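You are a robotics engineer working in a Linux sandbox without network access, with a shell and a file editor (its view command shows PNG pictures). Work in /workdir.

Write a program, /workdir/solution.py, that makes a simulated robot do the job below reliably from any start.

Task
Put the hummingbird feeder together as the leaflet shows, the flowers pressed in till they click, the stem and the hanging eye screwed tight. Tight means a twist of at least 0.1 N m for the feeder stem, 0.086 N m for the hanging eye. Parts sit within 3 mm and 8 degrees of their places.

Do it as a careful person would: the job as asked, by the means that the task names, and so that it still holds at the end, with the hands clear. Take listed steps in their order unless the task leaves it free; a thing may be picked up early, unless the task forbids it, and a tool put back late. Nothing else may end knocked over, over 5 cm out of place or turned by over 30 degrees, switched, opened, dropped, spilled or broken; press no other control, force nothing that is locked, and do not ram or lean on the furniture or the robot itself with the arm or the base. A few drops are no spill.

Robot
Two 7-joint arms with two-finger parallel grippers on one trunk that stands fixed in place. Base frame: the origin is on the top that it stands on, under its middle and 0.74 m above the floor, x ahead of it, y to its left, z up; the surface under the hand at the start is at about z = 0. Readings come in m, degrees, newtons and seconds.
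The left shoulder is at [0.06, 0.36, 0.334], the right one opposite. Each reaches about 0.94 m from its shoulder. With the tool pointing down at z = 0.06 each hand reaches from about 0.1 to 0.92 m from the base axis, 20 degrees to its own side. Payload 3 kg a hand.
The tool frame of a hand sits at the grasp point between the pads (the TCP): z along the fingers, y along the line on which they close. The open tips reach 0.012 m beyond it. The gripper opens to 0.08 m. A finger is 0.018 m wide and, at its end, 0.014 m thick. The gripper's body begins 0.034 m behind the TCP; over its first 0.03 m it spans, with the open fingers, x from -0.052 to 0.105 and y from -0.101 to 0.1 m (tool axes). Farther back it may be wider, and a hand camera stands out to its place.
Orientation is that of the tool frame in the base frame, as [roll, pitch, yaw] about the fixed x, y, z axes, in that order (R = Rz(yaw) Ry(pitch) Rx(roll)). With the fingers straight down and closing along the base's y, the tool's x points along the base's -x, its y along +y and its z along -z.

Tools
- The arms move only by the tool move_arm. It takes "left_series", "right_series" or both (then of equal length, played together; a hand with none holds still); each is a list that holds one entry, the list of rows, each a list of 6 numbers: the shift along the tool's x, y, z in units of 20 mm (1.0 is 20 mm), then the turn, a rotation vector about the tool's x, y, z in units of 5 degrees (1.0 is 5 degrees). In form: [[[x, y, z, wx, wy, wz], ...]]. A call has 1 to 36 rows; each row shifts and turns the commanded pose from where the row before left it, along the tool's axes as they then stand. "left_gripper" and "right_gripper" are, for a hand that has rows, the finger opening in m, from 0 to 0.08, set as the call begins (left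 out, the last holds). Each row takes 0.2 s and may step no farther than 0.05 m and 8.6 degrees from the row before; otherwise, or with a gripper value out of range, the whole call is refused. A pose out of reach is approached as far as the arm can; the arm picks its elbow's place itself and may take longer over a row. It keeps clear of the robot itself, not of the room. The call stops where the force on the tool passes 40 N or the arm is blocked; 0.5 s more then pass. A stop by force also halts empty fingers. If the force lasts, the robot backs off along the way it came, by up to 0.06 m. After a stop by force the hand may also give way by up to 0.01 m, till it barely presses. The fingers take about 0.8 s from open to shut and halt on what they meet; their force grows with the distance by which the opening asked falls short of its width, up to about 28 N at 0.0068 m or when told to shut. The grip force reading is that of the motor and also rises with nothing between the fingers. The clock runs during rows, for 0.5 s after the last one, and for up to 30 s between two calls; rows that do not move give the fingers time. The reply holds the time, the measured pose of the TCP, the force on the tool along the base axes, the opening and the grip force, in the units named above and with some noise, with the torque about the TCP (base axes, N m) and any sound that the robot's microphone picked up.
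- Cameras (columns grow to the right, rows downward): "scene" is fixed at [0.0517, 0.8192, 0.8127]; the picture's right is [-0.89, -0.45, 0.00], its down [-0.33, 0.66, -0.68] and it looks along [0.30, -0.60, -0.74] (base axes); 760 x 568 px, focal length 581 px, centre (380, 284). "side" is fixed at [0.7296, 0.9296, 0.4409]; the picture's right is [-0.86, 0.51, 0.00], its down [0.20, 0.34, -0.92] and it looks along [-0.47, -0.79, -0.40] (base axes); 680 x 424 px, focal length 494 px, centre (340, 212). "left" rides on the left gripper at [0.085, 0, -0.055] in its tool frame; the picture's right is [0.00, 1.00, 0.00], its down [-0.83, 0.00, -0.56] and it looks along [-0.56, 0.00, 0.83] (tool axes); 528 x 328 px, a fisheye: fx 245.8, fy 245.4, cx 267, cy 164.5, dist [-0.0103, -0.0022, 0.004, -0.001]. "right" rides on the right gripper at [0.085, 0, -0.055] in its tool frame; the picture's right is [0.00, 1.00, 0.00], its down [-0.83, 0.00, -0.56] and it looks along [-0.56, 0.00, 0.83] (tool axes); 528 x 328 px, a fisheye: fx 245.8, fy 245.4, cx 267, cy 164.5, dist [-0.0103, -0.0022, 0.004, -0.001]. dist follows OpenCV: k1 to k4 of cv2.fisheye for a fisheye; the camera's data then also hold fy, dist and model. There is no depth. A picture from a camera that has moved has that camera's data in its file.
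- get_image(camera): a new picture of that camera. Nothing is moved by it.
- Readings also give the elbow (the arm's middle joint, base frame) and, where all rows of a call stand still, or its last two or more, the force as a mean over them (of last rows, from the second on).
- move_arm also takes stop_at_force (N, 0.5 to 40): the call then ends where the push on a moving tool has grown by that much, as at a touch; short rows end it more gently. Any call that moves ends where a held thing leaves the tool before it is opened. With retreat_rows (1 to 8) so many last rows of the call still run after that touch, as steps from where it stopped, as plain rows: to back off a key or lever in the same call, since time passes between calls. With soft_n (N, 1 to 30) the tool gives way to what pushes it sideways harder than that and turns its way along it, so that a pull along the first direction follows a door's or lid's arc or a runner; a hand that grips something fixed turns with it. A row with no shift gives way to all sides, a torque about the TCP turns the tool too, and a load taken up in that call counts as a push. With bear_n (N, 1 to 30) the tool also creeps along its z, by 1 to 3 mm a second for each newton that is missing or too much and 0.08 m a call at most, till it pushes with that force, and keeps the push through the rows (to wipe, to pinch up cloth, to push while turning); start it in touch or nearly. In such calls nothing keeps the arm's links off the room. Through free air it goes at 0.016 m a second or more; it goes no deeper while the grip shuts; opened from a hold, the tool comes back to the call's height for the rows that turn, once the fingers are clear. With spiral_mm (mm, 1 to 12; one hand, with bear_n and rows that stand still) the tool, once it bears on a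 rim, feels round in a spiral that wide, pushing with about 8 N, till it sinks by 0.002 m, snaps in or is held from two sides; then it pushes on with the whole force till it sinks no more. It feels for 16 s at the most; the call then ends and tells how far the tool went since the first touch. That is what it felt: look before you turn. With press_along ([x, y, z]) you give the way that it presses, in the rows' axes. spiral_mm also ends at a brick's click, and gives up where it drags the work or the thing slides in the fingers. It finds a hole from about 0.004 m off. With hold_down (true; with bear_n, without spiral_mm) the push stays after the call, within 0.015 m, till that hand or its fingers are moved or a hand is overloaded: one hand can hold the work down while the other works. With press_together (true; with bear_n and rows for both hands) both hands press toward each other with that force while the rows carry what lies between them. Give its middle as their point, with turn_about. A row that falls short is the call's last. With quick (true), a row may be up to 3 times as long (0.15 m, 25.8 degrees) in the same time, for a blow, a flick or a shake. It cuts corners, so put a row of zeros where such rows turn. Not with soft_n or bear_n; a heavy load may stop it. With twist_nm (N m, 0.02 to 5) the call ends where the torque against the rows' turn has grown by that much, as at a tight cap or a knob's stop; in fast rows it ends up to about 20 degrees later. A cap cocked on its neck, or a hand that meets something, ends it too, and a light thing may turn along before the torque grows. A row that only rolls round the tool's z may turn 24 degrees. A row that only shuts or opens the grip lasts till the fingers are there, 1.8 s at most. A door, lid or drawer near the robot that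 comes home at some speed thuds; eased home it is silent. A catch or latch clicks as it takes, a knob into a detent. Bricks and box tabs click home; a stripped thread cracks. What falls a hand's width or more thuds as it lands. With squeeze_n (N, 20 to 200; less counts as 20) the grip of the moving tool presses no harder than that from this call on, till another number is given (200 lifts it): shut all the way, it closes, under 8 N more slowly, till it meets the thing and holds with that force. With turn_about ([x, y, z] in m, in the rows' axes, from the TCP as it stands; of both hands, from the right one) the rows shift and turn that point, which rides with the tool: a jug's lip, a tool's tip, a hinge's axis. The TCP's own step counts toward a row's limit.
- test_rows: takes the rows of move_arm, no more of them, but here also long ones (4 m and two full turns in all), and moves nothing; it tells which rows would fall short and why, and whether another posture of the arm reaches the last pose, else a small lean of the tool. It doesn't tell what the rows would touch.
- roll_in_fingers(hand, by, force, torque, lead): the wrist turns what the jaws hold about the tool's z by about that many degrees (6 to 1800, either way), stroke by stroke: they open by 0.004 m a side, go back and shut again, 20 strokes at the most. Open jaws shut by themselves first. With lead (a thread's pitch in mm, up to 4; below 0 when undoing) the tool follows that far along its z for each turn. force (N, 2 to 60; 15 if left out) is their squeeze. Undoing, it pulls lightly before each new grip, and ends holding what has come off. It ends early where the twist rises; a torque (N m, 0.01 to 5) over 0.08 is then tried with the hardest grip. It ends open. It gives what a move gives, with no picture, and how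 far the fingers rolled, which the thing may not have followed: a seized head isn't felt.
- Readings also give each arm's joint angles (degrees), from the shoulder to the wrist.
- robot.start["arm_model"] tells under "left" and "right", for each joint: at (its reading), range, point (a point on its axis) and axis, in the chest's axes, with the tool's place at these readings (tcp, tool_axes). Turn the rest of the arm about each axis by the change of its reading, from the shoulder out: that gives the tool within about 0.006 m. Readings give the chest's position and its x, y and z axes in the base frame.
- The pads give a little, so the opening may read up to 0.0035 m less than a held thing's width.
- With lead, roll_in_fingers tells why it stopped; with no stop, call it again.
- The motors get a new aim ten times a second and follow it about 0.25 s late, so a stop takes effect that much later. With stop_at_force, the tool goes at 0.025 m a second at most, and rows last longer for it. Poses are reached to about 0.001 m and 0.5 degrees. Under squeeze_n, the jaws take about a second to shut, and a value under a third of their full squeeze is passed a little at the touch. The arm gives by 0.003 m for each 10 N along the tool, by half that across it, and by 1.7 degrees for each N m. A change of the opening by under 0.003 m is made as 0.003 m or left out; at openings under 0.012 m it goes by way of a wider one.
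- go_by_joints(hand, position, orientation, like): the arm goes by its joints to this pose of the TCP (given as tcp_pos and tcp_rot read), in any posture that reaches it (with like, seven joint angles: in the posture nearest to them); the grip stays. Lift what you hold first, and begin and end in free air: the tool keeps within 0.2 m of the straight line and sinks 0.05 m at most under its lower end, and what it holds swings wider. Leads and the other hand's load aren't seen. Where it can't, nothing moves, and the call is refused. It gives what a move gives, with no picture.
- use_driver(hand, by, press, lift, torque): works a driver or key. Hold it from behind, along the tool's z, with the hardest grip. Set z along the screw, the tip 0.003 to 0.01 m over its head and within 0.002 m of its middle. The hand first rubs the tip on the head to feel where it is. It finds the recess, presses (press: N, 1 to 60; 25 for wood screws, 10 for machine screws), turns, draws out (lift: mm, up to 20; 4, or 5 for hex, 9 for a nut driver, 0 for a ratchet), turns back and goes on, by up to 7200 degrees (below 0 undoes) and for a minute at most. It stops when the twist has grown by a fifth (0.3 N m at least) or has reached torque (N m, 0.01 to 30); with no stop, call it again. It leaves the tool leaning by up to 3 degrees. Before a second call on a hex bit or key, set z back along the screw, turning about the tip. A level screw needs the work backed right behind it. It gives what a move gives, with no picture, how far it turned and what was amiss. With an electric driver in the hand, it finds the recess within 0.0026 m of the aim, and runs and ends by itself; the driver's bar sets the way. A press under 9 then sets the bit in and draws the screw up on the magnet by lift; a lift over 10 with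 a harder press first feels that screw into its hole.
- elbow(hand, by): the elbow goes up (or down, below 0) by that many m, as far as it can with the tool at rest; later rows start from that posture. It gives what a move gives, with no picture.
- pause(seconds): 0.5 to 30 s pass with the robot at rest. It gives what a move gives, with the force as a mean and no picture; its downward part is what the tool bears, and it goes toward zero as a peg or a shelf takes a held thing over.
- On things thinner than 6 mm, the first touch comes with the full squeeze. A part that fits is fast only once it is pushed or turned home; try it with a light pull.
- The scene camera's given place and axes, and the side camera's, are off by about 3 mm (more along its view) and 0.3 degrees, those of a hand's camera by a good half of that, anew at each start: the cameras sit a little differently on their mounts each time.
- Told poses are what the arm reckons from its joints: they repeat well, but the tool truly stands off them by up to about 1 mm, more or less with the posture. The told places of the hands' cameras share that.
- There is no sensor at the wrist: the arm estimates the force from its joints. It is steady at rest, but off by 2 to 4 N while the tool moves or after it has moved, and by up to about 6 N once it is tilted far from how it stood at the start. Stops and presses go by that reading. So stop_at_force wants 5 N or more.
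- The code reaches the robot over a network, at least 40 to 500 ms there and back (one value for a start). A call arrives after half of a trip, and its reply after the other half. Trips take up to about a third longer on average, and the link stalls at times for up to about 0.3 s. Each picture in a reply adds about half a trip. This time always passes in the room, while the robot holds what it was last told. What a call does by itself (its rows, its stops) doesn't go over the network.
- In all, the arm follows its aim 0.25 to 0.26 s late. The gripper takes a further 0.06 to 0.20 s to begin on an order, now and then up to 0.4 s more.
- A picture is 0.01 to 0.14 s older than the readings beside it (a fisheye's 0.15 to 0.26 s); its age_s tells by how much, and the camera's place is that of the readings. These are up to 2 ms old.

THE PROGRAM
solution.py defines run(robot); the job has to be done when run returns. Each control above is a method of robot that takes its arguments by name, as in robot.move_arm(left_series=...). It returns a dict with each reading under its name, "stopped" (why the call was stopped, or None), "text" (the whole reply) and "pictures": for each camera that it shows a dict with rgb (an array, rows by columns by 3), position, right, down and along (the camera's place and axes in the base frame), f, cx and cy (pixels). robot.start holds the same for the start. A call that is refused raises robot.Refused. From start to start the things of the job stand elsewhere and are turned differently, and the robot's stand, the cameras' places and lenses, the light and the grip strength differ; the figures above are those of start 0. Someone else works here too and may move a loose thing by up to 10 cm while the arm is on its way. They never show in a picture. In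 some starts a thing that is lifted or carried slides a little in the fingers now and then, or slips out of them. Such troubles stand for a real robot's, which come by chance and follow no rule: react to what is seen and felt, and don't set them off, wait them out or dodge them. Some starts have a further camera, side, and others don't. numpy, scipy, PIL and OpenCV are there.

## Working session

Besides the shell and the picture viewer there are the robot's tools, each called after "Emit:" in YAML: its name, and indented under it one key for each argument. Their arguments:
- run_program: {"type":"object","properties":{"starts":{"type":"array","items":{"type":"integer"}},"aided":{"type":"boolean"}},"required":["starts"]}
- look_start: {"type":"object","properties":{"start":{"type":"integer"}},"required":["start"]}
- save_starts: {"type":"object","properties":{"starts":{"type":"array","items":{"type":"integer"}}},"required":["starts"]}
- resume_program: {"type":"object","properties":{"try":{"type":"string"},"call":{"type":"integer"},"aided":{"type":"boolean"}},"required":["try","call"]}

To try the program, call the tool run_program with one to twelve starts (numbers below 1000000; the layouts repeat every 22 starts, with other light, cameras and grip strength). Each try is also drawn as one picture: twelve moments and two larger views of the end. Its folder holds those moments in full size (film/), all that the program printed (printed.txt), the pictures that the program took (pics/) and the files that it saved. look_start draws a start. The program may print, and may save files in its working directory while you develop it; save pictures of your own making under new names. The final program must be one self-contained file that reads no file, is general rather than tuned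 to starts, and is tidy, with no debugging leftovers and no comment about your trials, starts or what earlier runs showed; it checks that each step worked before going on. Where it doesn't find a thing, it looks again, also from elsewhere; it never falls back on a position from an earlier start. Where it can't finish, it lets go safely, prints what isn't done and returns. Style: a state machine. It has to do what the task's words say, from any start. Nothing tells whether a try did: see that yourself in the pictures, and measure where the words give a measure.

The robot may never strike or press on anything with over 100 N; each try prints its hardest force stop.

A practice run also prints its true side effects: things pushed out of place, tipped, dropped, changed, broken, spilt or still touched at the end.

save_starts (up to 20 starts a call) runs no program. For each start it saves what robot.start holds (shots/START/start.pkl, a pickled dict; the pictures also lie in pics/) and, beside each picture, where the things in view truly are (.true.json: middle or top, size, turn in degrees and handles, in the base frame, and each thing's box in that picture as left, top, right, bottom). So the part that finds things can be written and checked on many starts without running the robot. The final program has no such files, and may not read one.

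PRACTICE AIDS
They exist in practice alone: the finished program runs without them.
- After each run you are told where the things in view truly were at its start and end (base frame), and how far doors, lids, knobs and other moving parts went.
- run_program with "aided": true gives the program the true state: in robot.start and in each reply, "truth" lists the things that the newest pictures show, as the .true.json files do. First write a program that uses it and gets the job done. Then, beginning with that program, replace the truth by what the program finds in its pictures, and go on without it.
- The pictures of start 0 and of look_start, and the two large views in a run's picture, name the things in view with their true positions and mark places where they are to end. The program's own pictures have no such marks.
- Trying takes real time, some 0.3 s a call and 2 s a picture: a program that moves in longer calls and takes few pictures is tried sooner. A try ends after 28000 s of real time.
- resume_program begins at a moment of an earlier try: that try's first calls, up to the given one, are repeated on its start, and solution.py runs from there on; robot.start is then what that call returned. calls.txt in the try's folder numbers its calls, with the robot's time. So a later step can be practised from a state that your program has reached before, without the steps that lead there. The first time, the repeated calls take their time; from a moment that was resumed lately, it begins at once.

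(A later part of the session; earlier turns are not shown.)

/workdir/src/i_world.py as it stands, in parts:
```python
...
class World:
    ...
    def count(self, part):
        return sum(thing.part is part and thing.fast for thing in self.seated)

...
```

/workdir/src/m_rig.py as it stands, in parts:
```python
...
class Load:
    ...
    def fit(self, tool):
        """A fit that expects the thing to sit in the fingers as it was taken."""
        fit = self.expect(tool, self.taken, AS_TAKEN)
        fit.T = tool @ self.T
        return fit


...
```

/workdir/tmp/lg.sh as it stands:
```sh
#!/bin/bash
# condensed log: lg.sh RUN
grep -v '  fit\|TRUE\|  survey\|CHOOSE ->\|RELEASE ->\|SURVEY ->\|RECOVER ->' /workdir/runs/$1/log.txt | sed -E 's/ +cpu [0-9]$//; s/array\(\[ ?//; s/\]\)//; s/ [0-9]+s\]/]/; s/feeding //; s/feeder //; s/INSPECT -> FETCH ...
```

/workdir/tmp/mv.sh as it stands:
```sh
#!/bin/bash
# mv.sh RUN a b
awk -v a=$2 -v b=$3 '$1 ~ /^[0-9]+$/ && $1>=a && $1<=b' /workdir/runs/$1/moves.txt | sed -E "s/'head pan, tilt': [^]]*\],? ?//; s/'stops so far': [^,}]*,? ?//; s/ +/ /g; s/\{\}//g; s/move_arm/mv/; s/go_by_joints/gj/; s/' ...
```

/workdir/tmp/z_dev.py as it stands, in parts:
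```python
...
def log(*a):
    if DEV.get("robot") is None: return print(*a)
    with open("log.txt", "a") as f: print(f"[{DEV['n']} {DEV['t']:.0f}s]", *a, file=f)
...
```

View /workdir/tmp/v.png

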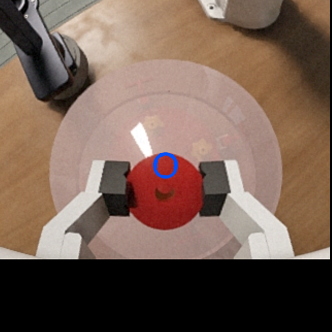

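Emit:
run_program:
  starts: [19,9,7,8,16,18]
  aided: true

```text
start 19: the program ran to its end; ended at 1352 s after 1037 calls; force stops 0; side effects: none; picture: runs/032_start19/film.png
truly, at the start (base frame, m): feeder basin middle [0.347, 0.038, 0.032], turned -89.0 degrees; feeder cover middle [0.289, 0.337, 0.011], turned -75.0 degrees; perch middle [0.096, -0.198, 0.009], turned 179.0 degrees; perch middle [0.419, -0.442, 0.009], turned -64.0 degrees; perch middle [0.115, -0.078, 0.009], turned -56.0 degrees; perch middle [0.186, -0.437, 0.009], turned -159.0 degrees; rain guard middle [0.51, 0.316, 0.024], turned -100.0 degrees; bead middle [0.386, 0.208, 0.009], turned -16.0 degrees; ant moat middle [0.312, 0.484, 0.015], turned -74.0 degrees; feeding flower middle [0.473, -0.238, 0.012], turned -118.0 degrees; feeding flower middle [0.54, -0.064, 0.012], turned -48.0 degrees; feeding flower middle [0.456, -0.135, 0.012], turned -77.0 degrees; feeding flower middle [0.196, -0.261, 0.012], turned 25.0 degrees; feeder stem middle [0.405, -0.205, 0.081], turned -90.0 degrees; hanging eye middle [0.388, 0.483, 0.012], turned -72.0 degrees; leaflet middle [0.679, -0.044, 0.133], turned -89.0 degrees
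truly, at the end (base frame, m): feeder basin middle [0.351, 0.027, 0.032], turned -54.0 degrees; feeder cover middle [0.351, 0.027, 0.045], turned -54.0 degrees; perch middle [0.434, 0.089, 0.028], turned 36.0 degrees; perch middle [0.268, -0.035, 0.028], turned -144.0 degrees; perch middle [0.289, 0.11, 0.028], turned 126.0 degrees; perch middle [0.413, -0.056, 0.028], turned -54.0 degrees; rain guard middle [0.351, 0.026, 0.126], turned -130.0 degrees; bead middle [0.351, 0.026, 0.159], turned -36.0 degrees; ant moat middle [0.351, 0.027, 0.183], turned -102.0 degrees; feeding flower middle [0.383, -0.016, 0.044], turned -98.0 degrees; feeding flower middle [0.32, 0.07, 0.044], turned 55.0 degrees; feeding flower middle [0.394, 0.058, 0.044], turned -18.0 degrees; feeding flower middle [0.309, -0.004, 0.044], turned -172.0 degrees; feeder stem middle [0.351, 0.027, 0.131], turned 57.0 degrees; hanging eye middle [0.351, 0.027, 0.218], turned -140.0 degrees
seated 14 t 1352 cpu 119 ['755 inspect: the hanging eye cannot be made out', '793 fetch: the fingers met something at the hanging eye'] 2

start 9: the program ran to its end; ended at 1559 s after 1031 calls; force stops 0; side effects: none; picture: runs/032_start9/film.png
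truly, at the start (base frame, m): feeder basin middle [0.327, 0.212, 0.032], turned -87.0 degrees; feeder cover middle [0.24, 0.486, 0.011], turned 105.0 degrees; perch middle [0.482, 0.029, 0.009], turned -41.0 degrees; perch middle [0.121, 0.161, 0.009], turned 128.0 degrees; perch middle [0.244, 0.068, 0.009], turned 1.0 degrees; perch middle [0.531, -0.16, 0.009], turned -127.0 degrees; rain guard middle [0.462, 0.437, 0.024], turned -90.0 degrees; bead middle [0.234, 0.631, 0.009], turned -13.0 degrees; ant moat middle [0.407, 0.572, 0.015], turned -153.0 degrees; feeding flower middle [0.179, -0.243, 0.012], turned -114.0 degrees; feeding flower middle [0.517, 0.105, 0.012], turned -86.0 degrees; feeding flower middle [0.22, -0.145, 0.012], turned -77.0 degrees; feeding flower middle [0.28, -0.266, 0.012], turned 19.0 degrees; feeder stem middle [0.408, -0.068, 0.081], turned -90.0 degrees; hanging eye middle [0.477, 0.263, 0.012], turned 133.0 degrees; leaflet middle [0.656, 0.172, 0.133], turned -89.0 degrees
truly, at the end (base frame, m): feeder basin middle [0.33, 0.224, 0.032], turned -87.0 degrees; feeder cover middle [0.33, 0.224, 0.045], turned 4.0 degrees; perch middle [0.227, 0.219, 0.028], turned -177.0 degrees; perch middle [0.336, 0.121, 0.028], turned -87.0 degrees; perch middle [0.434, 0.23, 0.028], turned 3.0 degrees; perch middle [0.324, 0.328, 0.028], turned 93.0 degrees; rain guard middle [0.33, 0.225, 0.126], turned -153.0 degrees; bead middle [0.331, 0.225, 0.159], turned -109.0 degrees; ant moat middle [0.33, 0.225, 0.183], turned 123.0 degrees; feeding flower middle [0.277, 0.221, 0.044], turned -145.0 degrees; feeding flower middle [0.383, 0.228, 0.044], turned -48.0 degrees; feeding flower middle [0.327, 0.277, 0.044], turned -97.0 degrees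; feeding flower middle [0.333, 0.172, 0.044], turned 84.0 degrees; feeder stem middle [0.33, 0.224, 0.131], turned 33.0 degrees; hanging eye middle [0.33, 0.224, 0.218], turned -157.0 degrees; short herb box middle [0.407, -0.887, 0.086], turned -90.0 degrees
seated 14 t 1559 cpu 106 ['376 inspect: the feeding flower cannot be made out'] 1

start 7: the program ran to its end; ended at 1501 s after 942 calls; force stops 2, the hardest at 42 N; side effects: none; picture: runs/032_start7/film.png
truly, at the start (base frame, m): feeder basin middle [0.325, 0.15, 0.032], turned -90.0 degrees; feeder cover middle [0.293, 0.368, 0.011], turned 81.0 degrees; perch middle [0.153, 0.049, 0.009], turned 74.0 degrees; perch middle [0.489, 0.123, 0.009], turned -132.0 degrees; perch middle [0.205, -0.298, 0.009], turned 11.0 degrees; perch middle [0.153, -0.094, 0.009], turned 162.0 degrees; rain guard middle [0.479, 0.4, 0.024], turned -97.0 degrees; bead middle [0.548, 0.528, 0.009], turned 137.0 degrees; ant moat middle [0.232, 0.591, 0.015], turned 17.0 degrees; feeding flower middle [0.174, 0.117, 0.012], turned -95.0 degrees; feeding flower middle [0.302, -0.143, 0.03], turned -87.0 degrees; feeding flower middle [0.436, -0.014, 0.012], turned -8.0 degrees; feeding flower middle [0.192, -0.201, 0.012], turned 3.0 degrees; feeder stem middle [0.445, -0.136, 0.081], turned -87.0 degrees; hanging eye middle [0.365, 0.53, 0.012], turned 175.0 degrees; leaflet middle [0.674, 0.11, 0.133], turned -90.0 degrees
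truly, at the end (base frame, m): feeder basin middle [0.324, 0.159, 0.032], turned -90.0 degrees; feeder cover middle [0.324, 0.159, 0.045], turned 90.0 degrees; perch middle [0.427, 0.159, 0.028], turned 0.0 degrees; perch middle [0.324, 0.055, 0.028], turned -90.0 degrees; perch middle [0.323, 0.262, 0.028], turned 90.0 degrees; perch middle [0.22, 0.158, 0.028], turned -180.0 degrees; rain guard middle [0.323, 0.159, 0.126], turned -173.0 degrees; bead middle [0.323, 0.159, 0.159], turned 29.0 degrees; ant moat middle [0.324, 0.159, 0.183], turned -33.0 degrees; feeding flower middle [0.324, 0.106, 0.044], turned -99.0 degrees; feeding flower middle [0.324, 0.212, 0.044], turned -60.0 degrees; feeding flower middle [0.377, 0.159, 0.044], turned 31.0 degrees; feeding flower middle [0.271, 0.159, 0.044], turned 172.0 degrees; feeder stem middle [0.324, 0.159, 0.131], turned 57.0 degrees; hanging eye middle [0.324, 0.159, 0.218], turned -154.0 degrees
seated 14 t 1501 cpu 95 ['409 inspect: the feeding flower cannot be made out'] 1

start 8: the program ran to its end; ended at 1425 s after 964 calls; force stops 0; side effects: none; picture: runs/032_start8/film.png
truly, at the start (base frame, m): feeder basin middle [0.289, -0.047, 0.032], turned -94.0 degrees; feeder cover middle [0.119, 0.193, 0.011], turned 142.0 degrees; perch middle [0.09, -0.148, 0.009], turned 160.0 degrees; perch middle [0.477, -0.02, 0.009], turned 20.0 degrees; perch middle [0.023, -0.139, 0.009], turned 58.0 degrees; perch middle [0.503, -0.378, 0.009], turned -43.0 degrees; rain guard middle [0.371, 0.175, 0.024], turned -51.0 degrees; bead middle [0.337, 0.41, 0.009], turned 106.0 degrees; ant moat middle [0.245, 0.425, 0.015], turned -8.0 degrees; feeding flower middle [0.121, -0.065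, 0.012], turned -126.0 degrees; feeding flower middle [0.397, -0.238, 0.014], turned -100.0 degrees; feeding flower middle [0.312, -0.191, 0.012], turned -179.0 degrees; feeding flower middle [0.311, -0.516, 0.012], turned 162.0 degrees; feeder stem middle [0.358, -0.318, 0.081], turned -90.0 degrees; hanging eye middle [0.418, 0.321, 0.012], turned -92.0 degrees; leaflet middle [0.633, -0.1, 0.133], turned -90.0 degrees
truly, at the end (base frame, m): feeder basin middle [0.297, -0.047, 0.032], turned -108.0 degrees; feeder cover middle [0.296, -0.047, 0.045], turned 162.0 degrees; perch middle [0.198, -0.016, 0.028], turned 162.0 degrees; perch middle [0.395, -0.078, 0.028], turned -18.0 degrees; perch middle [0.328, 0.052, 0.028], turned 72.0 degrees; perch middle [0.265, -0.146, 0.028], turned -108.0 degrees; rain guard middle [0.297, -0.048, 0.126], turned -84.0 degrees; bead middle [0.297, -0.047, 0.159], turned 148.0 degrees; ant moat middle [0.296, -0.047, 0.183], turned 17.0 degrees; feeding flower middle [0.28, -0.097, 0.044], turned -20.0 degrees; feeding flower middle [0.347, -0.063, 0.044], turned -7.0 degrees; feeding flower middle [0.312, 0.004, 0.044], turned -18.0 degrees; feeding flower middle [0.246, -0.031, 0.044], turned -59.0 degrees; feeder stem middle [0.297, -0.047, 0.131], turned 106.0 degrees; hanging eye middle [0.297, -0.047, 0.218], turned 146.0 degrees; drying block middle [0.285, -0.355, 0.013], turned -90.0 degrees
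seated 14 t 1425 cpu 106 ['107 fetch: the left arm has no way for its next move', '628 align: the feeder cannot be made out'] 2

start 16: the program ran to its end; ended at 1275 s after 938 calls; force stops 0; side effects: none; picture: runs/032_start16/film.png
truly, at the start (base frame, m): feeder basin middle [0.29, 0.186, 0.032], turned 179.0 degrees; feeder cover middle [0.216, 0.419, 0.011], turned 76.0 degrees; perch middle [0.556, -0.169, 0.009], turned -34.0 degrees; perch middle [0.073, -0.203, 0.009], turned 88.0 degrees; perch middle [0.435, -0.215, 0.025], turned 118.0 degrees; perch middle [0.173, -0.182, 0.009], turned -62.0 degrees; rain guard middle [0.565, 0.416, 0.024], turned -85.0 degrees; bead middle [0.41, 0.573, 0.009], turned 55.0 degrees; ant moat middle [0.219, 0.585, 0.015], turned -153.0 degrees; feeding flower middle [0.456, -0.019, 0.012], turned 28.0 degrees; feeding flower middle [0.487, 0.102, 0.012], turned 117.0 degrees; feeding flower middle [0.407, 0.096, 0.012], turned -64.0 degrees; feeding flower middle [0.201, -0.078, 0.012], turned 58.0 degrees; feeder stem middle [0.408, -0.068, 0.081], turned -90.0 degrees; hanging eye middle [0.364, 0.491, 0.012], turned 28.0 degrees; leaflet middle [0.661, 0.101, 0.133], turned -86.0 degrees
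truly, at the end (base frame, m): feeder basin middle [0.291, 0.19, 0.032], turned 179.0 degrees; feeder cover middle [0.291, 0.19, 0.045], turned 87.0 degrees; perch middle [0.289, 0.087, 0.028], turned -91.0 degrees; perch middle [0.293, 0.294, 0.028], turned 89.0 degrees; perch middle [0.395, 0.188, 0.028], turned -1.0 degrees; perch middle [0.188, 0.192, 0.028], turned 179.0 degrees; rain guard middle [0.292, 0.19, 0.126], turned -170.0 degrees; bead middle [0.291, 0.19, 0.159], turned -65.0 degrees; ant moat middle [0.291, 0.19, 0.183], turned 101.0 degrees; feeding flower middle [0.238, 0.193, 0.044], turned -95.0 degrees; feeding flower middle [0.344, 0.187, 0.044], turned 87.0 degrees; feeding flower middle [0.288, 0.137, 0.044], turned 116.0 degrees; feeding flower middle [0.294, 0.243, 0.044], turned 75.0 degrees; feeder stem middle [0.291, 0.19, 0.131], turned -48.0 degrees; hanging eye middle [0.291, 0.19, 0.218], turned -153.0 degrees; short herb box middle [0.407, -0.887, 0.086], turned -90.0 degrees
seated 14 t 1275 cpu 100 [] 0

start 18: the program ran to its end; ended at 1333 s after 987 calls; force stops 0; side effects: none; picture: runs/032_start18/film.png
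truly, at the start (base frame, m): feeder basin middle [0.335, -0.224, 0.032], turned -92.0 degrees; feeder cover middle [0.217, 0.064, 0.011], turned 43.0 degrees; perch middle [0.499, -0.376, 0.009], turned 167.0 degrees; perch middle [0.534, -0.151, 0.009], turned 32.0 degrees; perch middle [0.112, -0.63, 0.009], turned 27.0 degrees; perch middle [0.325, -0.727, 0.009], turned -61.0 degrees; rain guard middle [0.43, 0.043, 0.024], turned -105.0 degrees; bead middle [0.516, 0.217, 0.009], turned 24.0 degrees; ant moat middle [0.294, 0.236, 0.015], turned 20.0 degrees; feeding flower middle [0.19, -0.255, 0.012], turned 106.0 degrees; feeding flower middle [0.214, -0.463, 0.012], turned -77.0 degrees; feeding flower middle [0.504, -0.469, 0.012], turned -154.0 degrees; feeding flower middle [0.458, -0.578, 0.012], turned -11.0 degrees; feeder stem middle [0.416, -0.473, 0.081], turned -92.0 degrees; hanging eye middle [0.433, -0.082, 0.012], turned -163.0 degrees; leaflet middle [0.668, -0.215, 0.133], turned -89.0 degrees
truly, at the end (base frame, m): feeder basin middle [0.344, -0.237, 0.032], turned -92.0 degrees; feeder cover middle [0.345, -0.237, 0.045], turned -3.0 degrees; perch middle [0.241, -0.233, 0.028], turned 178.0 degrees; perch middle [0.448, -0.241, 0.028], turned -2.0 degrees; perch middle [0.349, -0.133, 0.028], turned 88.0 degrees; perch middle [0.34, -0.34, 0.028], turned -92.0 degrees; rain guard middle [0.344, -0.237, 0.126], turned -129.0 degrees; bead middle [0.344, -0.237, 0.159], turned -86.0 degrees; ant moat middle [0.344, -0.237, 0.183], turned -96.0 degrees; feeding flower middle [0.347, -0.184, 0.044], turned 158.0 degrees; feeding flower middle [0.342, -0.29, 0.044], turned -23.0 degrees; feeding flower middle [0.398, -0.239, 0.044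], turned -73.0 degrees; feeding flower middle [0.292, -0.234, 0.044], turned 7.0 degrees; feeder stem middle [0.344, -0.237, 0.131], turned -18.0 degrees; hanging eye middle [0.344, -0.237, 0.218], turned 160.0 degrees; drying block middle [0.342, -0.508, 0.013], turned -92.0 degrees
seated 14 t 1333 cpu 96 ['225 fetch: the fingers missed the feeder cover', '753 fetch: the fingers met something at the hanging eye'] 2
```

```bash
cd /workdir; cat > tmp/chk.py <<'EOF'
import sys,re,glob
for d in sorted(glob.glob(f'/workdir/runs/{sys.argv[1]}_start*')):
    L=open(d+'/log.txt').read(); M=open(d+'/moves.txt').read()
    heard=re.findall(r"'heard': '([^']*)'",M); h={k:heard.count(k) for k in set(heard)}
    out=[d.split('/')[-1],h]
    T=[l for l in L.splitlines() if 'TRUE' in l]
    w=lambda a:(a+180)%360-180
    if T:
        for l in T:
            if 'engage' in l: out.append('off'+re.search(r'off (\[[^]]*\])',l)[1].replace('  ',' ')+' z'+l.split()[-1])
        es=[l for l in T if 'engage' in l]
        s0=float(re.search(r'stem-basin (\S+)',[l for l in es if 'eye-stem' not in l][-1])[1])
        sm=[float(re.search(r'stem-basin (\S+)',l)[1]) for l in T if 'eye-stem' not in l][-1]
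        s1=float(re.search(r'stem-basin (\S+)',T[-1])[1]); out.append('stem over %.0f then %.0f'%(w(s0-sm),w(s0-s1)))
        if 'eye-stem' in T[-1]:
            e0=float(re.search(r'eye-stem (\S+)',es[-1])[1]); out.append('eye over %.0f'%w(e0-float(re.search(r'eye-stem (\S+)',T[-1])[1])))
    out.append('extra screws %d'%L.count('TIGHTEN -> SCREW')); out.append('tests %d'%L.count(' TEST '))
    hops=[int(b)-int(a) for a,b in re.findall(r'\[(\d+) \d+s\] ALIGN -> INSERT.*\n(?:.*  fit.*\n)*\[(\d+) \d+s\] INSERT',L)]; out.append('insert calls %s'%[x for x in hops if x>2])
    print(*out)
EOF
python tmp/chk.py 032; tmp/mv.sh 032_start19 789 793 130 | grep -v pause; tmp/mv.sh 032_start18 749 753 130| grep -v pause; grep -A1 -E "SETBACK" runs/032_start19/log.txt | cut -c1-100 | grep SETB; tmp/lg.sh 032_start19 | tail -n 2 | cut -c1-700;  tmp/lg.sh 032_start18 | tail -n 2 | cut -c1-500
```

```text
032_start16 {'snap': 4} off[0.93 0.44] z0.1350 off[ 0.21 -0.69] z0.2240 stem over 8 then 18 eye over 25 extra screws 0 tests 0 insert calls []
032_start18 {'snap': 4} off[-0.05 -0.06] z0.1350 off[-0.73 0.58] z0.2240 stem over 9 then 21 eye over 29 extra screws 0 tests 0 insert calls []
032_start19 {'snap': 4} off[0.11 2.14] z0.1350 off[0.34 0.55] z0.2240 stem over 8 then 16 eye over 23 extra screws 0 tests 0 insert calls [3]
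032_start7 {'snap': 4} off[0.21 0.81] z0.1350 off[0.19 0.52] z0.2240 stem over 10 then 18 eye over 24 extra screws 0 tests 0 insert calls [25]
032_start8 {'snap': 4} off[0.51 0.76] z0.1350 off[0.93 1.01] z0.2240 stem over 7 then 22 eye over 32 extra screws 1 tests 0 insert calls [7, 3]
032_start9 {'snap': 4} off[1.39 0.06] z0.1350 off[-0.66 -0.41] z0.2240 stem over 8 then 19 eye over 28 extra screws 0 tests 0 insert calls [36]
789 gj left  [477.2 468.6 81.3] F [-1.1 0. -0.4] M [-0.05 -0.41 0.08] gap 80.1 0.1 
792 mv left {left_gripper: 0.056} [466.5 457.8 42.5] F [-1.4 2.5 -1. ] M [-0.25 -0.3 0.13] gap 56.1 0.1 
793 mv left {stop_at_force: 10} [459.4 450.2 15.3] F [-0.5 1.6 0.1] M [-0.14 -0.22 0.11] gap 55.8 0.0 stopped in row 1 (left hand)
749 gj right  [318.7 -1. 88. ] F [ 2. 0.8 -1.5] M [-0.03 0.16 -0.17] gap 80.2 0.1 
752 mv right {right_gripper: 0.029} [323.1 7.2 47.5] F [ 2.5 0.4 -0.3] M [0.04 0.29 0. ] gap 28.9 0.1 
753 mv right {stop_at_force: 10} [326.9 11.4 18.2] F [ 1.6 -1.5 -0.5] M [0.25 0.11 0.02] gap 28.9 0.0 stopped in row 2 (right hand
[755 991s] INSPECT SETBACK the hanging eye cannot be made out 
[793 1044s] FETCH SETBACK the fingers met something at the hanging eye 
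[672] I(bead, 0.39, 0.21, 0.01, tilt 0) [683] Fright [695] A [698] In [704] CHECK -> INSPECT [711] INSPECT -> CHOOSE (bead, 0.35, 0.03, 0.16, tilt 0) [719] I(ant moat, 0.31, 0.48, 0.01, tilt 0) [728] Fleft [740] A [741] In [747] ok
[755] INSPECT SETBACK the hanging eye cannot be made out  [788] I(hanging eye, 0.46, 0.45, 0.01, tilt 92) [793] FETCH SETBACK the fingers met something at the hanging eye  [826] I(hanging eye, 0.46, 0.45, 0.01, tilt 95) [835] FETCH -> PUT_DOWN left [841] PUT_DOWN -> INSPECT [847] I(hanging eye, 0.5 , 0.2 , 0.01, tilt 92) [859] FETCH -> HAND_OVER right [876] HAND_OVER -> ALIGN [890] A [891] INSERT -> START_THREAD [902] START_THREAD -> RELEASE [1000] SCREW -> TIGHTEN [1029] TIGHTEN -> CHECK_SCREW [1034] CHECK_SCREW -> CHOOSE [1037] FINISH -> DONE 
[691] I(ant moat, 0.29, 0.23, 0.01, tilt 0) [700] Fright [712] A [713] In [719] ok
[727] I(hanging eye, 0.43, -0.09, 0.01, tilt 93) [736] FETCH -> PUT_DOWN right [742] PUT_DOWN -> INSPECT [748] I(hanging eye, 0.32, 0.02, 0.01, tilt 91) [753] FETCH SETBACK the fingers met something at the hanging eye  [788] I(hanging eye, 0.32, 0.02, 0.01, tilt 92) [800] FETCH -> HAND_OVER left [817] HAND_OVER -> ALIGN [832] A [833] INSERT -> START_THREAD [844] START_THREAD -> RELEASE [949] SCREW -> TIGHTEN [980] TIGHTEN -> CHECK_SCREW [985] CHECK_SCREW -> CHOOSE [987] FINISH -> DONE 
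```

```bash
cd /workdir; ls; wc -l src/*; cat tmp/build.sh
```

```text
__pycache__
pics
runs
shots
solution.py
src
start0
tmp
   130 src/a_head.py
   105 src/b_kin.py
   212 src/c_shapes.py
   268 src/d_vision.py
   155 src/e_room.py
   152 src/f_plan.py
   151 src/g_parts.py
   294 src/h_find.py
   245 src/i_world.py
   112 src/k_arms.py
   144 src/m_rig.py
   335 src/n_choose.py
   633 src/p_job.py
  2936 total
#!/bin/bash
# usage: build.sh [extra files] -> solution.py ; SNAP="try call" embeds the state saved at that call
cd /workdir; cat src/[a-y]_*.py "$@" > solution.py
if [ -n "$SNAP" ]; then python - $SNAP >> solution.py <<'PY'
import sys,pickle,zlib,base64
f=open(f'/workdir/runs/{sys.argv[1]}/events.pkl','rb'); got=None
try:
    while True:
        n,tag,b=pickle.load(f)
        if n==int(sys.argv[2]) and tag.startswith('state') and (len(sys.argv)<4 or sys.argv[3] in tag) and got is None: got=(tag,b)
except EOFError: pass
print('SNAP =',(int(sys.argv[2]),base64.b64encode(zlib.compress(got[1])).decode())); print(got[0],file=sys.stderr)
PY
fi
python -m py_compile solution.py && wc -l solution.py
```

```bash
cd /workdir; sed -n 1,330p src/p_job.py
```

```text
# --------------------------------------------------------------------------------------------
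# The job
# --------------------------------------------------------------------------------------------

OVERLOOKS = {"left": [(0.3, 0.58, 0), (0.42, 0.36, 0), (0.42, 0.0, 0), (0.28, 0.12, 0)],
             "right": [(0.3, -0.58, 0), (0.42, -0.36, 0), (0.28, -0.12, 0)]}
BESIDE_ROBOT = {"left": [(0.04, 0.74, 90), (0.17, 0.7, 60), (0.28, 0.14, -50)],
                "right": [(0.04, -0.74, -90), (0.17, -0.7, -60), (0.28, -0.14, 50)]}
ROUND_FEEDER = np.array([(0.1, -0.1, 0), (0.1, 0.1, 0), (0.0, 0.0, 0)])
OTHER_PLACES = [(0, 0, 0), (0.06, 0.05, 0), (-0.02, -0.05, 0), (0.12, -0.03, 0)]
FAR_VIEWS = [(0.22, 50, 1.5), (0.28, 45, 2.0), (0.26, 60, 2.2), (0.36, 42, 3.0)]
TOP_VIEWS = [(0.2, 5, 0), (0.24, 5, 0.3), (0.22, 20, 0.4), (0.22, 35, 0.8), (0.3, 25, 1.4),
             *FAR_VIEWS]
SIDE_VIEWS = [(0.15, 34, 0), (0.17, 20, 0.3), (0.17, 50, 0.3), (0.22, 34, 0.6), (0.26, 20, 1.0),
              *FAR_VIEWS]
LOW_VIEWS = [(0.19, 68, 0), (0.22, 68, 0.2), (0.26, 70, 0.5), (0.22, 55, 0.6), (0.26, 55, 0.9),
             (0.31, 65, 1.2), (0.3, 76, 1.4), (0.36, 72, 1.8), (0.43, 74, 2.6)]
SLIDES = [(0, 8, 0), (0, -4, 0), *product((-3, 0, 3), (0, 3), (-12, 0, 12))]
ON_TABLE = (3, 3, 1, 0.2, 0.2, 2)
ROUND_HOLE = sorted((np.array([i + j % 2 / 2, 0.87 * j, 0]) * 1.3 * MM
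                     for i, j in product(range(-4, 5), range(-2, 3))),
                    key=lambda offset: np.hypot(offset[0], 1.8 * offset[1]))[:31]
FIRM_PUSH, LIGHT_PUSH, PULL = 4.5 * MM, 0.8 * MM, 8 * MM
FLOWER_PUSHES = (4 * MM, 7 * MM, 11 * MM)
PATIENCE = 80


class State(Enum):
    SURVEY = auto()
    CHOOSE = auto()
    INSPECT = auto()
    FETCH = auto()
    MAKE_ROOM = auto()
    RAKE = auto()
    PUT_DOWN = auto()
    HAND_OVER = auto()
    ALIGN = auto()
    INSERT = auto()
    START_THREAD = auto()
    RELEASE = auto()
    CHECK = auto()
    SCREW = auto()
    TIGHTEN = auto()
    CHECK_SCREW = auto()
    RECOVER = auto()
    FINISH = auto()
    DONE = auto()


class Job:
    """The state machine. Each state is a method that returns the next state."""

    def __init__(self, robot):
        self.rig = Rig(robot)
        self.arms, self.world = self.rig.arms, self.rig.world
        self.state = State.SURVEY
        self.thing = self.hand = self.seating = None
        self.watching = False
        self.views, self.poor_views, self.troubles = [], [], []
        self.surveys = self.effort = 0
        self.facing = self.setback = None

    def run(self):
        while self.state is not State.DONE:
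            self.effort += 1
            if self.effort == PATIENCE:
                self.state = State.FINISH
            try:
                self.state = getattr(self, self.state.name.lower())()
            except (Setback, ValueError, IndexError) as setback:
                again = isinstance(setback, NoWay) and str(setback) != self.setback
                self.setback = str(setback)
                if self.effort >= PATIENCE:
                    self.state = State.DONE
                elif not again:
                    self.state = State.RECOVER

    @property
    def step(self):
        return self.world.steps_left()[0]

    @property
    def load(self):
        return self.rig.load[self.hand]

    def survey(self):
        """Looks over the table, and beside the robot too if the next part is missing. With a part
        in one hand, the other one only looks for the feeder."""
        world = self.world
        if not self.surveys:
            for hand in HANDS:
                T = self.arms.tool(hand)
                self.arms.line(hand, moved(T, UP * (0.4 - T[2, 3])))
        self.surveys += 1
        if any(self.rig.load.values()):
            views = self.look_over({OTHER[self.hand]: (*world.basin[:2, 3], 0) + ROUND_FEEDER})
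            world.locate_feeder(world.chart(views))
            return State.CHOOSE
        views = self.look_over(OVERLOOKS)
        world.survey(views)
        if self.facing is None:
            self.facing = heading(world.basin[:, 0])
        if world.steps_left() and not self.unfinished() and not self.options():
            world.survey(views + self.look_over(BESIDE_ROBOT))
        return State.CHOOSE

    def look_over(self, places):
        """Pictures from high above these places, each time a little off in another way."""
        rig, views = self.rig, []
        offset = np.array(OTHER_PLACES[(self.surveys - 1) % len(OTHER_PLACES)])
        for hand in places:
            rig.park(OTHER[hand])
            for place in places[hand]:
                reach = rig.reach(rig.space(hand), overlook(*(place + offset)))
                if reach and rig.try_travel(hand, reach):
                    views.append(rig.look(hand))
        if len(views) < 2:
            raise Setback("the arms find no place to look from")
        return views

    def options(self):
        return [thing for thing in self.world.loose if self.step.part in thing.kinds]

    def unfinished(self):
        """The part that stands on its thread and is not yet tight, if there is one."""
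        return next((thing for thing in self.world.seated if not thing.fast), None)

    def choose(self):
        """Goes on with the part in hand, or picks the loose thing that is likeliest to serve."""
        if any(self.rig.load.values()):
            fit_to_seat = self.load.thing.part is self.step.part and self.load.setbacks < 3
            return State.ALIGN if fit_to_seat else State.PUT_DOWN
        if not self.world.steps_left():
            return State.FINISH
        self.world.stuck = None
        self.thing = self.unfinished()
        if self.thing:
            return State.SCREW if self.thing.to_turn > 0 else State.TIGHTEN
        if not self.options():
            raise Setback(f"no {self.step.part.name} is to be seen")
        self.thing = min(self.options(), key=lambda thing: (
            self.troubles_with(thing) + np.linalg.norm(thing.centre - self.world.basin[:3, 3])))
        return State.INSPECT

    def troubles_with(self, thing):
        return sum(np.linalg.norm(thing.centre - place) < 0.03 for place in self.troubles)

    def look_at(self, thing, choices, unlike=()):
        """A picture of the thing by the handier camera, from elsewhere than those other views."""
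        rig, centre = self.rig, thing.centre

        def too_alike(eye):
            return sum(0.05 * max(35 - angle(eye - centre, view.eye - centre), 0) for view in unlike)

        screens = self.world.known([thing])
        reaches = {hand: rig.viewpoint(rig.own_space(hand), centre, choices, screens, too_alike)
                   for hand in HANDS}
        hand = min(HANDS, key=lambda hand: reaches[hand].cost + 0.7 * rig.is_parked(hand)
                   if reaches[hand] else np.inf)
        rig.park(OTHER[hand])
        rig.travel(hand, reaches[hand])
        return rig.look(hand)

    def inspect(self):
        """Finds out from two sides how the thing and its neighbours lie."""
        world, thing = self.world, self.thing
        farther = 0.0 if thing.small else 0.06
        self.views = []
        for choices in (TOP_VIEWS, SIDE_VIEWS):
            self.views.append(self.look_at(thing, [(d + farther, *more) for d, *more in choices],
                                           self.views + self.poor_views[-4:]))
            if len(self.views) == 1:
                world.restock(self.views, thing.centre)
                if thing not in world.loose:
                    return State.CHOOSE
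        near = [other for other in world.loose if other is not thing and other.small
                and np.linalg.norm((other.centre - thing.centre)[:2]) < 0.1 + farther]
        found = world.identify(thing, self.views)
        for other in near:
            world.identify(other, self.views)
        self.poor_views = [] if found and len(thing.kinds) == 1 else self.poor_views + self.views
        if not found:
            raise Setback(f"the {thing.part.name} cannot be made out")
        if world.stuck or (thing.part is self.step.part and not self.accept()):
            return State.FETCH
        self.troubles.append(thing.centre)
        return State.CHOOSE

    def fetch(self):
        """Takes the thing, after a last look from just above it."""
        rig, arms, world, thing = self.rig, self.arms, self.world, self.thing
        plan = plan_fetch(rig, self.step, thing)
        if plan is None:
            return State.MAKE_ROOM
        hand = self.hand = plan.hand
        rig.park(OTHER[hand])
        rig.travel(hand, plan.reach)
        views, blockers = [rig.look(hand)] + self.views, world.known([thing])
        fit = refine([Fit(thing.part.shape, thing.T, (3, 3, 0.7, 2, 2, 4))], views, blockers, slack=1)
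        if appraise(fit, thing.part, views[:1], blockers).purities[0] < 0.3:
            return State.INSPECT
        T = fit.T @ plan.grip.T
        rig.failed_grips.append((hand, T))
        arms.line(hand, T @ shift(z=-0.03), opening=plan.opening)
        if not arms.line(hand, T, stop_at_force=10):
            raise Setback(f"the fingers met something at the {thing.part.name}")
        arms.shut(hand)
        if arms.opening(hand) < 1.5 * MM:
            raise Setback(f"the fingers missed the {thing.part.name}")
        world.loose.remove(thing)
        rig.load[hand] = Load(thing, inv(arms.tool(hand)) @ fit.T, arms.opening(hand))
        arms.line(hand, lifted(T, plan.rise))
        rig.check_hold(hand)
        rig.failed_grips.pop()
        as_planned = (-3 * MM < arms.opening(hand) - plan.grip.width < 2 * MM
                      and self.find_load([rig.look(hand)]).supports.max() > 0.4)
        return {plan_seat: State.ALIGN, plan_meeting: State.HAND_OVER, plan_sweep: State.RAKE,
                plan_laying: State.PUT_DOWN}[plan.onward if as_planned else plan_laying]

    def make_room(self):
        """No hand can take the thing. Its fellows go first, which may clear the way; after that
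        the stem is fetched to rake it out."""
        world, thing = self.world, self.thing
        stem = next((other for other in world.loose if other.part is STEMS), thing)
        if stem is thing:
            raise Setback(f"there is no room to take the {thing.part.name}")
        self.troubles.append(thing.centre)
        if self.troubles_with(thing) < 2:
            return State.CHOOSE
        world.stuck, self.thing = thing, stem
        return State.INSPECT

    def rake(self):
        """Pushes the stuck thing into the open with the nut of the stem."""
        rig, arms, hand, stuck = self.rig, self.arms, self.hand, self.world.stuck
        plan = plan_sweep(rig, self.step, hand, self.load)
        if plan:
            planned = self.load.T
            rig.park(OTHER[hand])
            rig.travel(hand, plan.reach)
            self.find_load([rig.look(hand)])
            slid = apply(plan.first, self.load.T[:3, 3]) - apply(plan.first, planned[:3, 3])
            if arms.line(hand, moved(plan.first, -slid), stop_at_force=10):
                arms.line(hand, moved(plan.last, -slid), stop_at_force=12)
            arms.line(hand, lifted(arms.aim[hand]))
            stuck.T, stuck.posed = pose(plan.goal), False
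            rig.check_hold(hand)
            self.find_load([rig.look(hand)])
        return State.PUT_DOWN

    def find_load(self, views):
        """Corrects the pose of the part in the hand, which may have slid or turned there; gives
        its pose in the first view."""
        tool, load, blockers = self.arms.tool(self.hand), self.load, self.world.known()

        def slid(x=0, z=0, degrees=0):
            T = shift(x * MM, 0, z * MM) @ turn(1, degrees) @ load.T
            return refine([load.expect(tool, T, SLID)], views, blockers, slack=1.5)

        fit, other = refine([load.fit(tool)], views, blockers, slack=1.5), slid()
        if max(fit.supports.min(), other.supports.min()) < 0.6:
            other = max([other] + [slid(*guess) for guess in SLIDES], key=Fit.merit)
        if other.merit() > 1.3 * fit.merit() and other.supports.max() > 0.4:
            fit, load.taken = other, inv(tool) @ other.T
        if fit.supports.max() > 0.4:
            load.T = inv(tool) @ fit.T
        return fit

    def put_down(self):
        """Lays the part down in the open, from where it can be taken in a better way."""
        rig, arms, hand, load = self.rig, self.arms, self.hand, self.load
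        plan = plan_laying(rig, self.step, hand, load)
        if plan is None:
            raise Setback(f"there is no room to lay the {load.thing.part.name} down")
        rig.park(OTHER[hand])
        rig.travel(hand, plan.reach)
        arms.line(hand, moved(plan.T, UP * 0.015))
        arms.line(hand, plan.T, stop_at_force=8)
        arms.grip(hand, plan.opening)
        rig.load[hand] = self.world.stuck = None
        thing = self.thing = load.thing
        thing.T = arms.tool(hand) @ load.T
        if thing.small:
            thing.T, thing.posed = pose(thing.centre), False
        self.world.loose.append(thing)
        rig.layings.append(thing.centre[:2])
        arms.line(hand, arms.aim[hand] @ shift(z=-WITHDRAW))
        arms.line(hand, moved(arms.aim[hand], UP * 0.03), opening=WIDE_OPEN)
        return State.INSPECT

    def hand_over(self):
        """Passes the part to the other hand, which takes it by its upper end."""
        rig, arms, giver, load = self.rig, self.arms, self.hand, self.load
        plan = plan_meeting(rig, self.step, giver, load)
        if plan is None:
            return State.PUT_DOWN
        taker = plan.hand
        rig.park(taker)
        rig.travel(giver, plan.giving)
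        rig.travel(taker, plan.reach)
        for back in (0.03, 0.0):
            fit = self.find_load([rig.look(taker), rig.look(giver)])
            if fit.supports.max() < 0.4:
                raise Setback(f"the {load.thing.part.name} cannot be made out in the hand")
            T = fit.T @ plan.grip.T
            if not arms.line(taker, T @ shift(z=-back), opening=plan.opening, stop_at_force=8):
                raise Setback(f"the fingers met something at the {load.thing.part.name}")
        arms.shut(taker)
        if not -4 * MM < arms.opening(taker) - plan.grip.width < 3 * MM:
            raise Setback(f"the fingers missed the {load.thing.part.name}")
        arms.grip(giver, load.width + 9 * MM)
        rig.load[giver] = None
        rig.load[taker] = Load(load.thing, inv(arms.tool(taker)) @ fit.T, arms.opening(taker))
        self.hand = taker
        arms.line(giver, arms.aim[giver] @ shift(z=-STANDOFF))
        arms.grip(giver, WIDE_OPEN)
        rig.check_hold(taker)
        self.find_load([rig.look(taker), rig.look(giver)])
        return State.RAKE if self.world.stuck else State.ALIGN

    def seat_pose(self, height):
        """The tool pose that holds the part so far above its seat."""
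        seat = self.world.base(self.step) @ self.seating.place
        if self.step.spins is ANY_SPIN:
            seat = seat @ turn(2, heading((inv(seat) @ self.arms.tool(self.hand) @ self.load.T)[:, 0]))
        return moved(seat @ inv(self.load.T), UP * height)

    def align(self):
```

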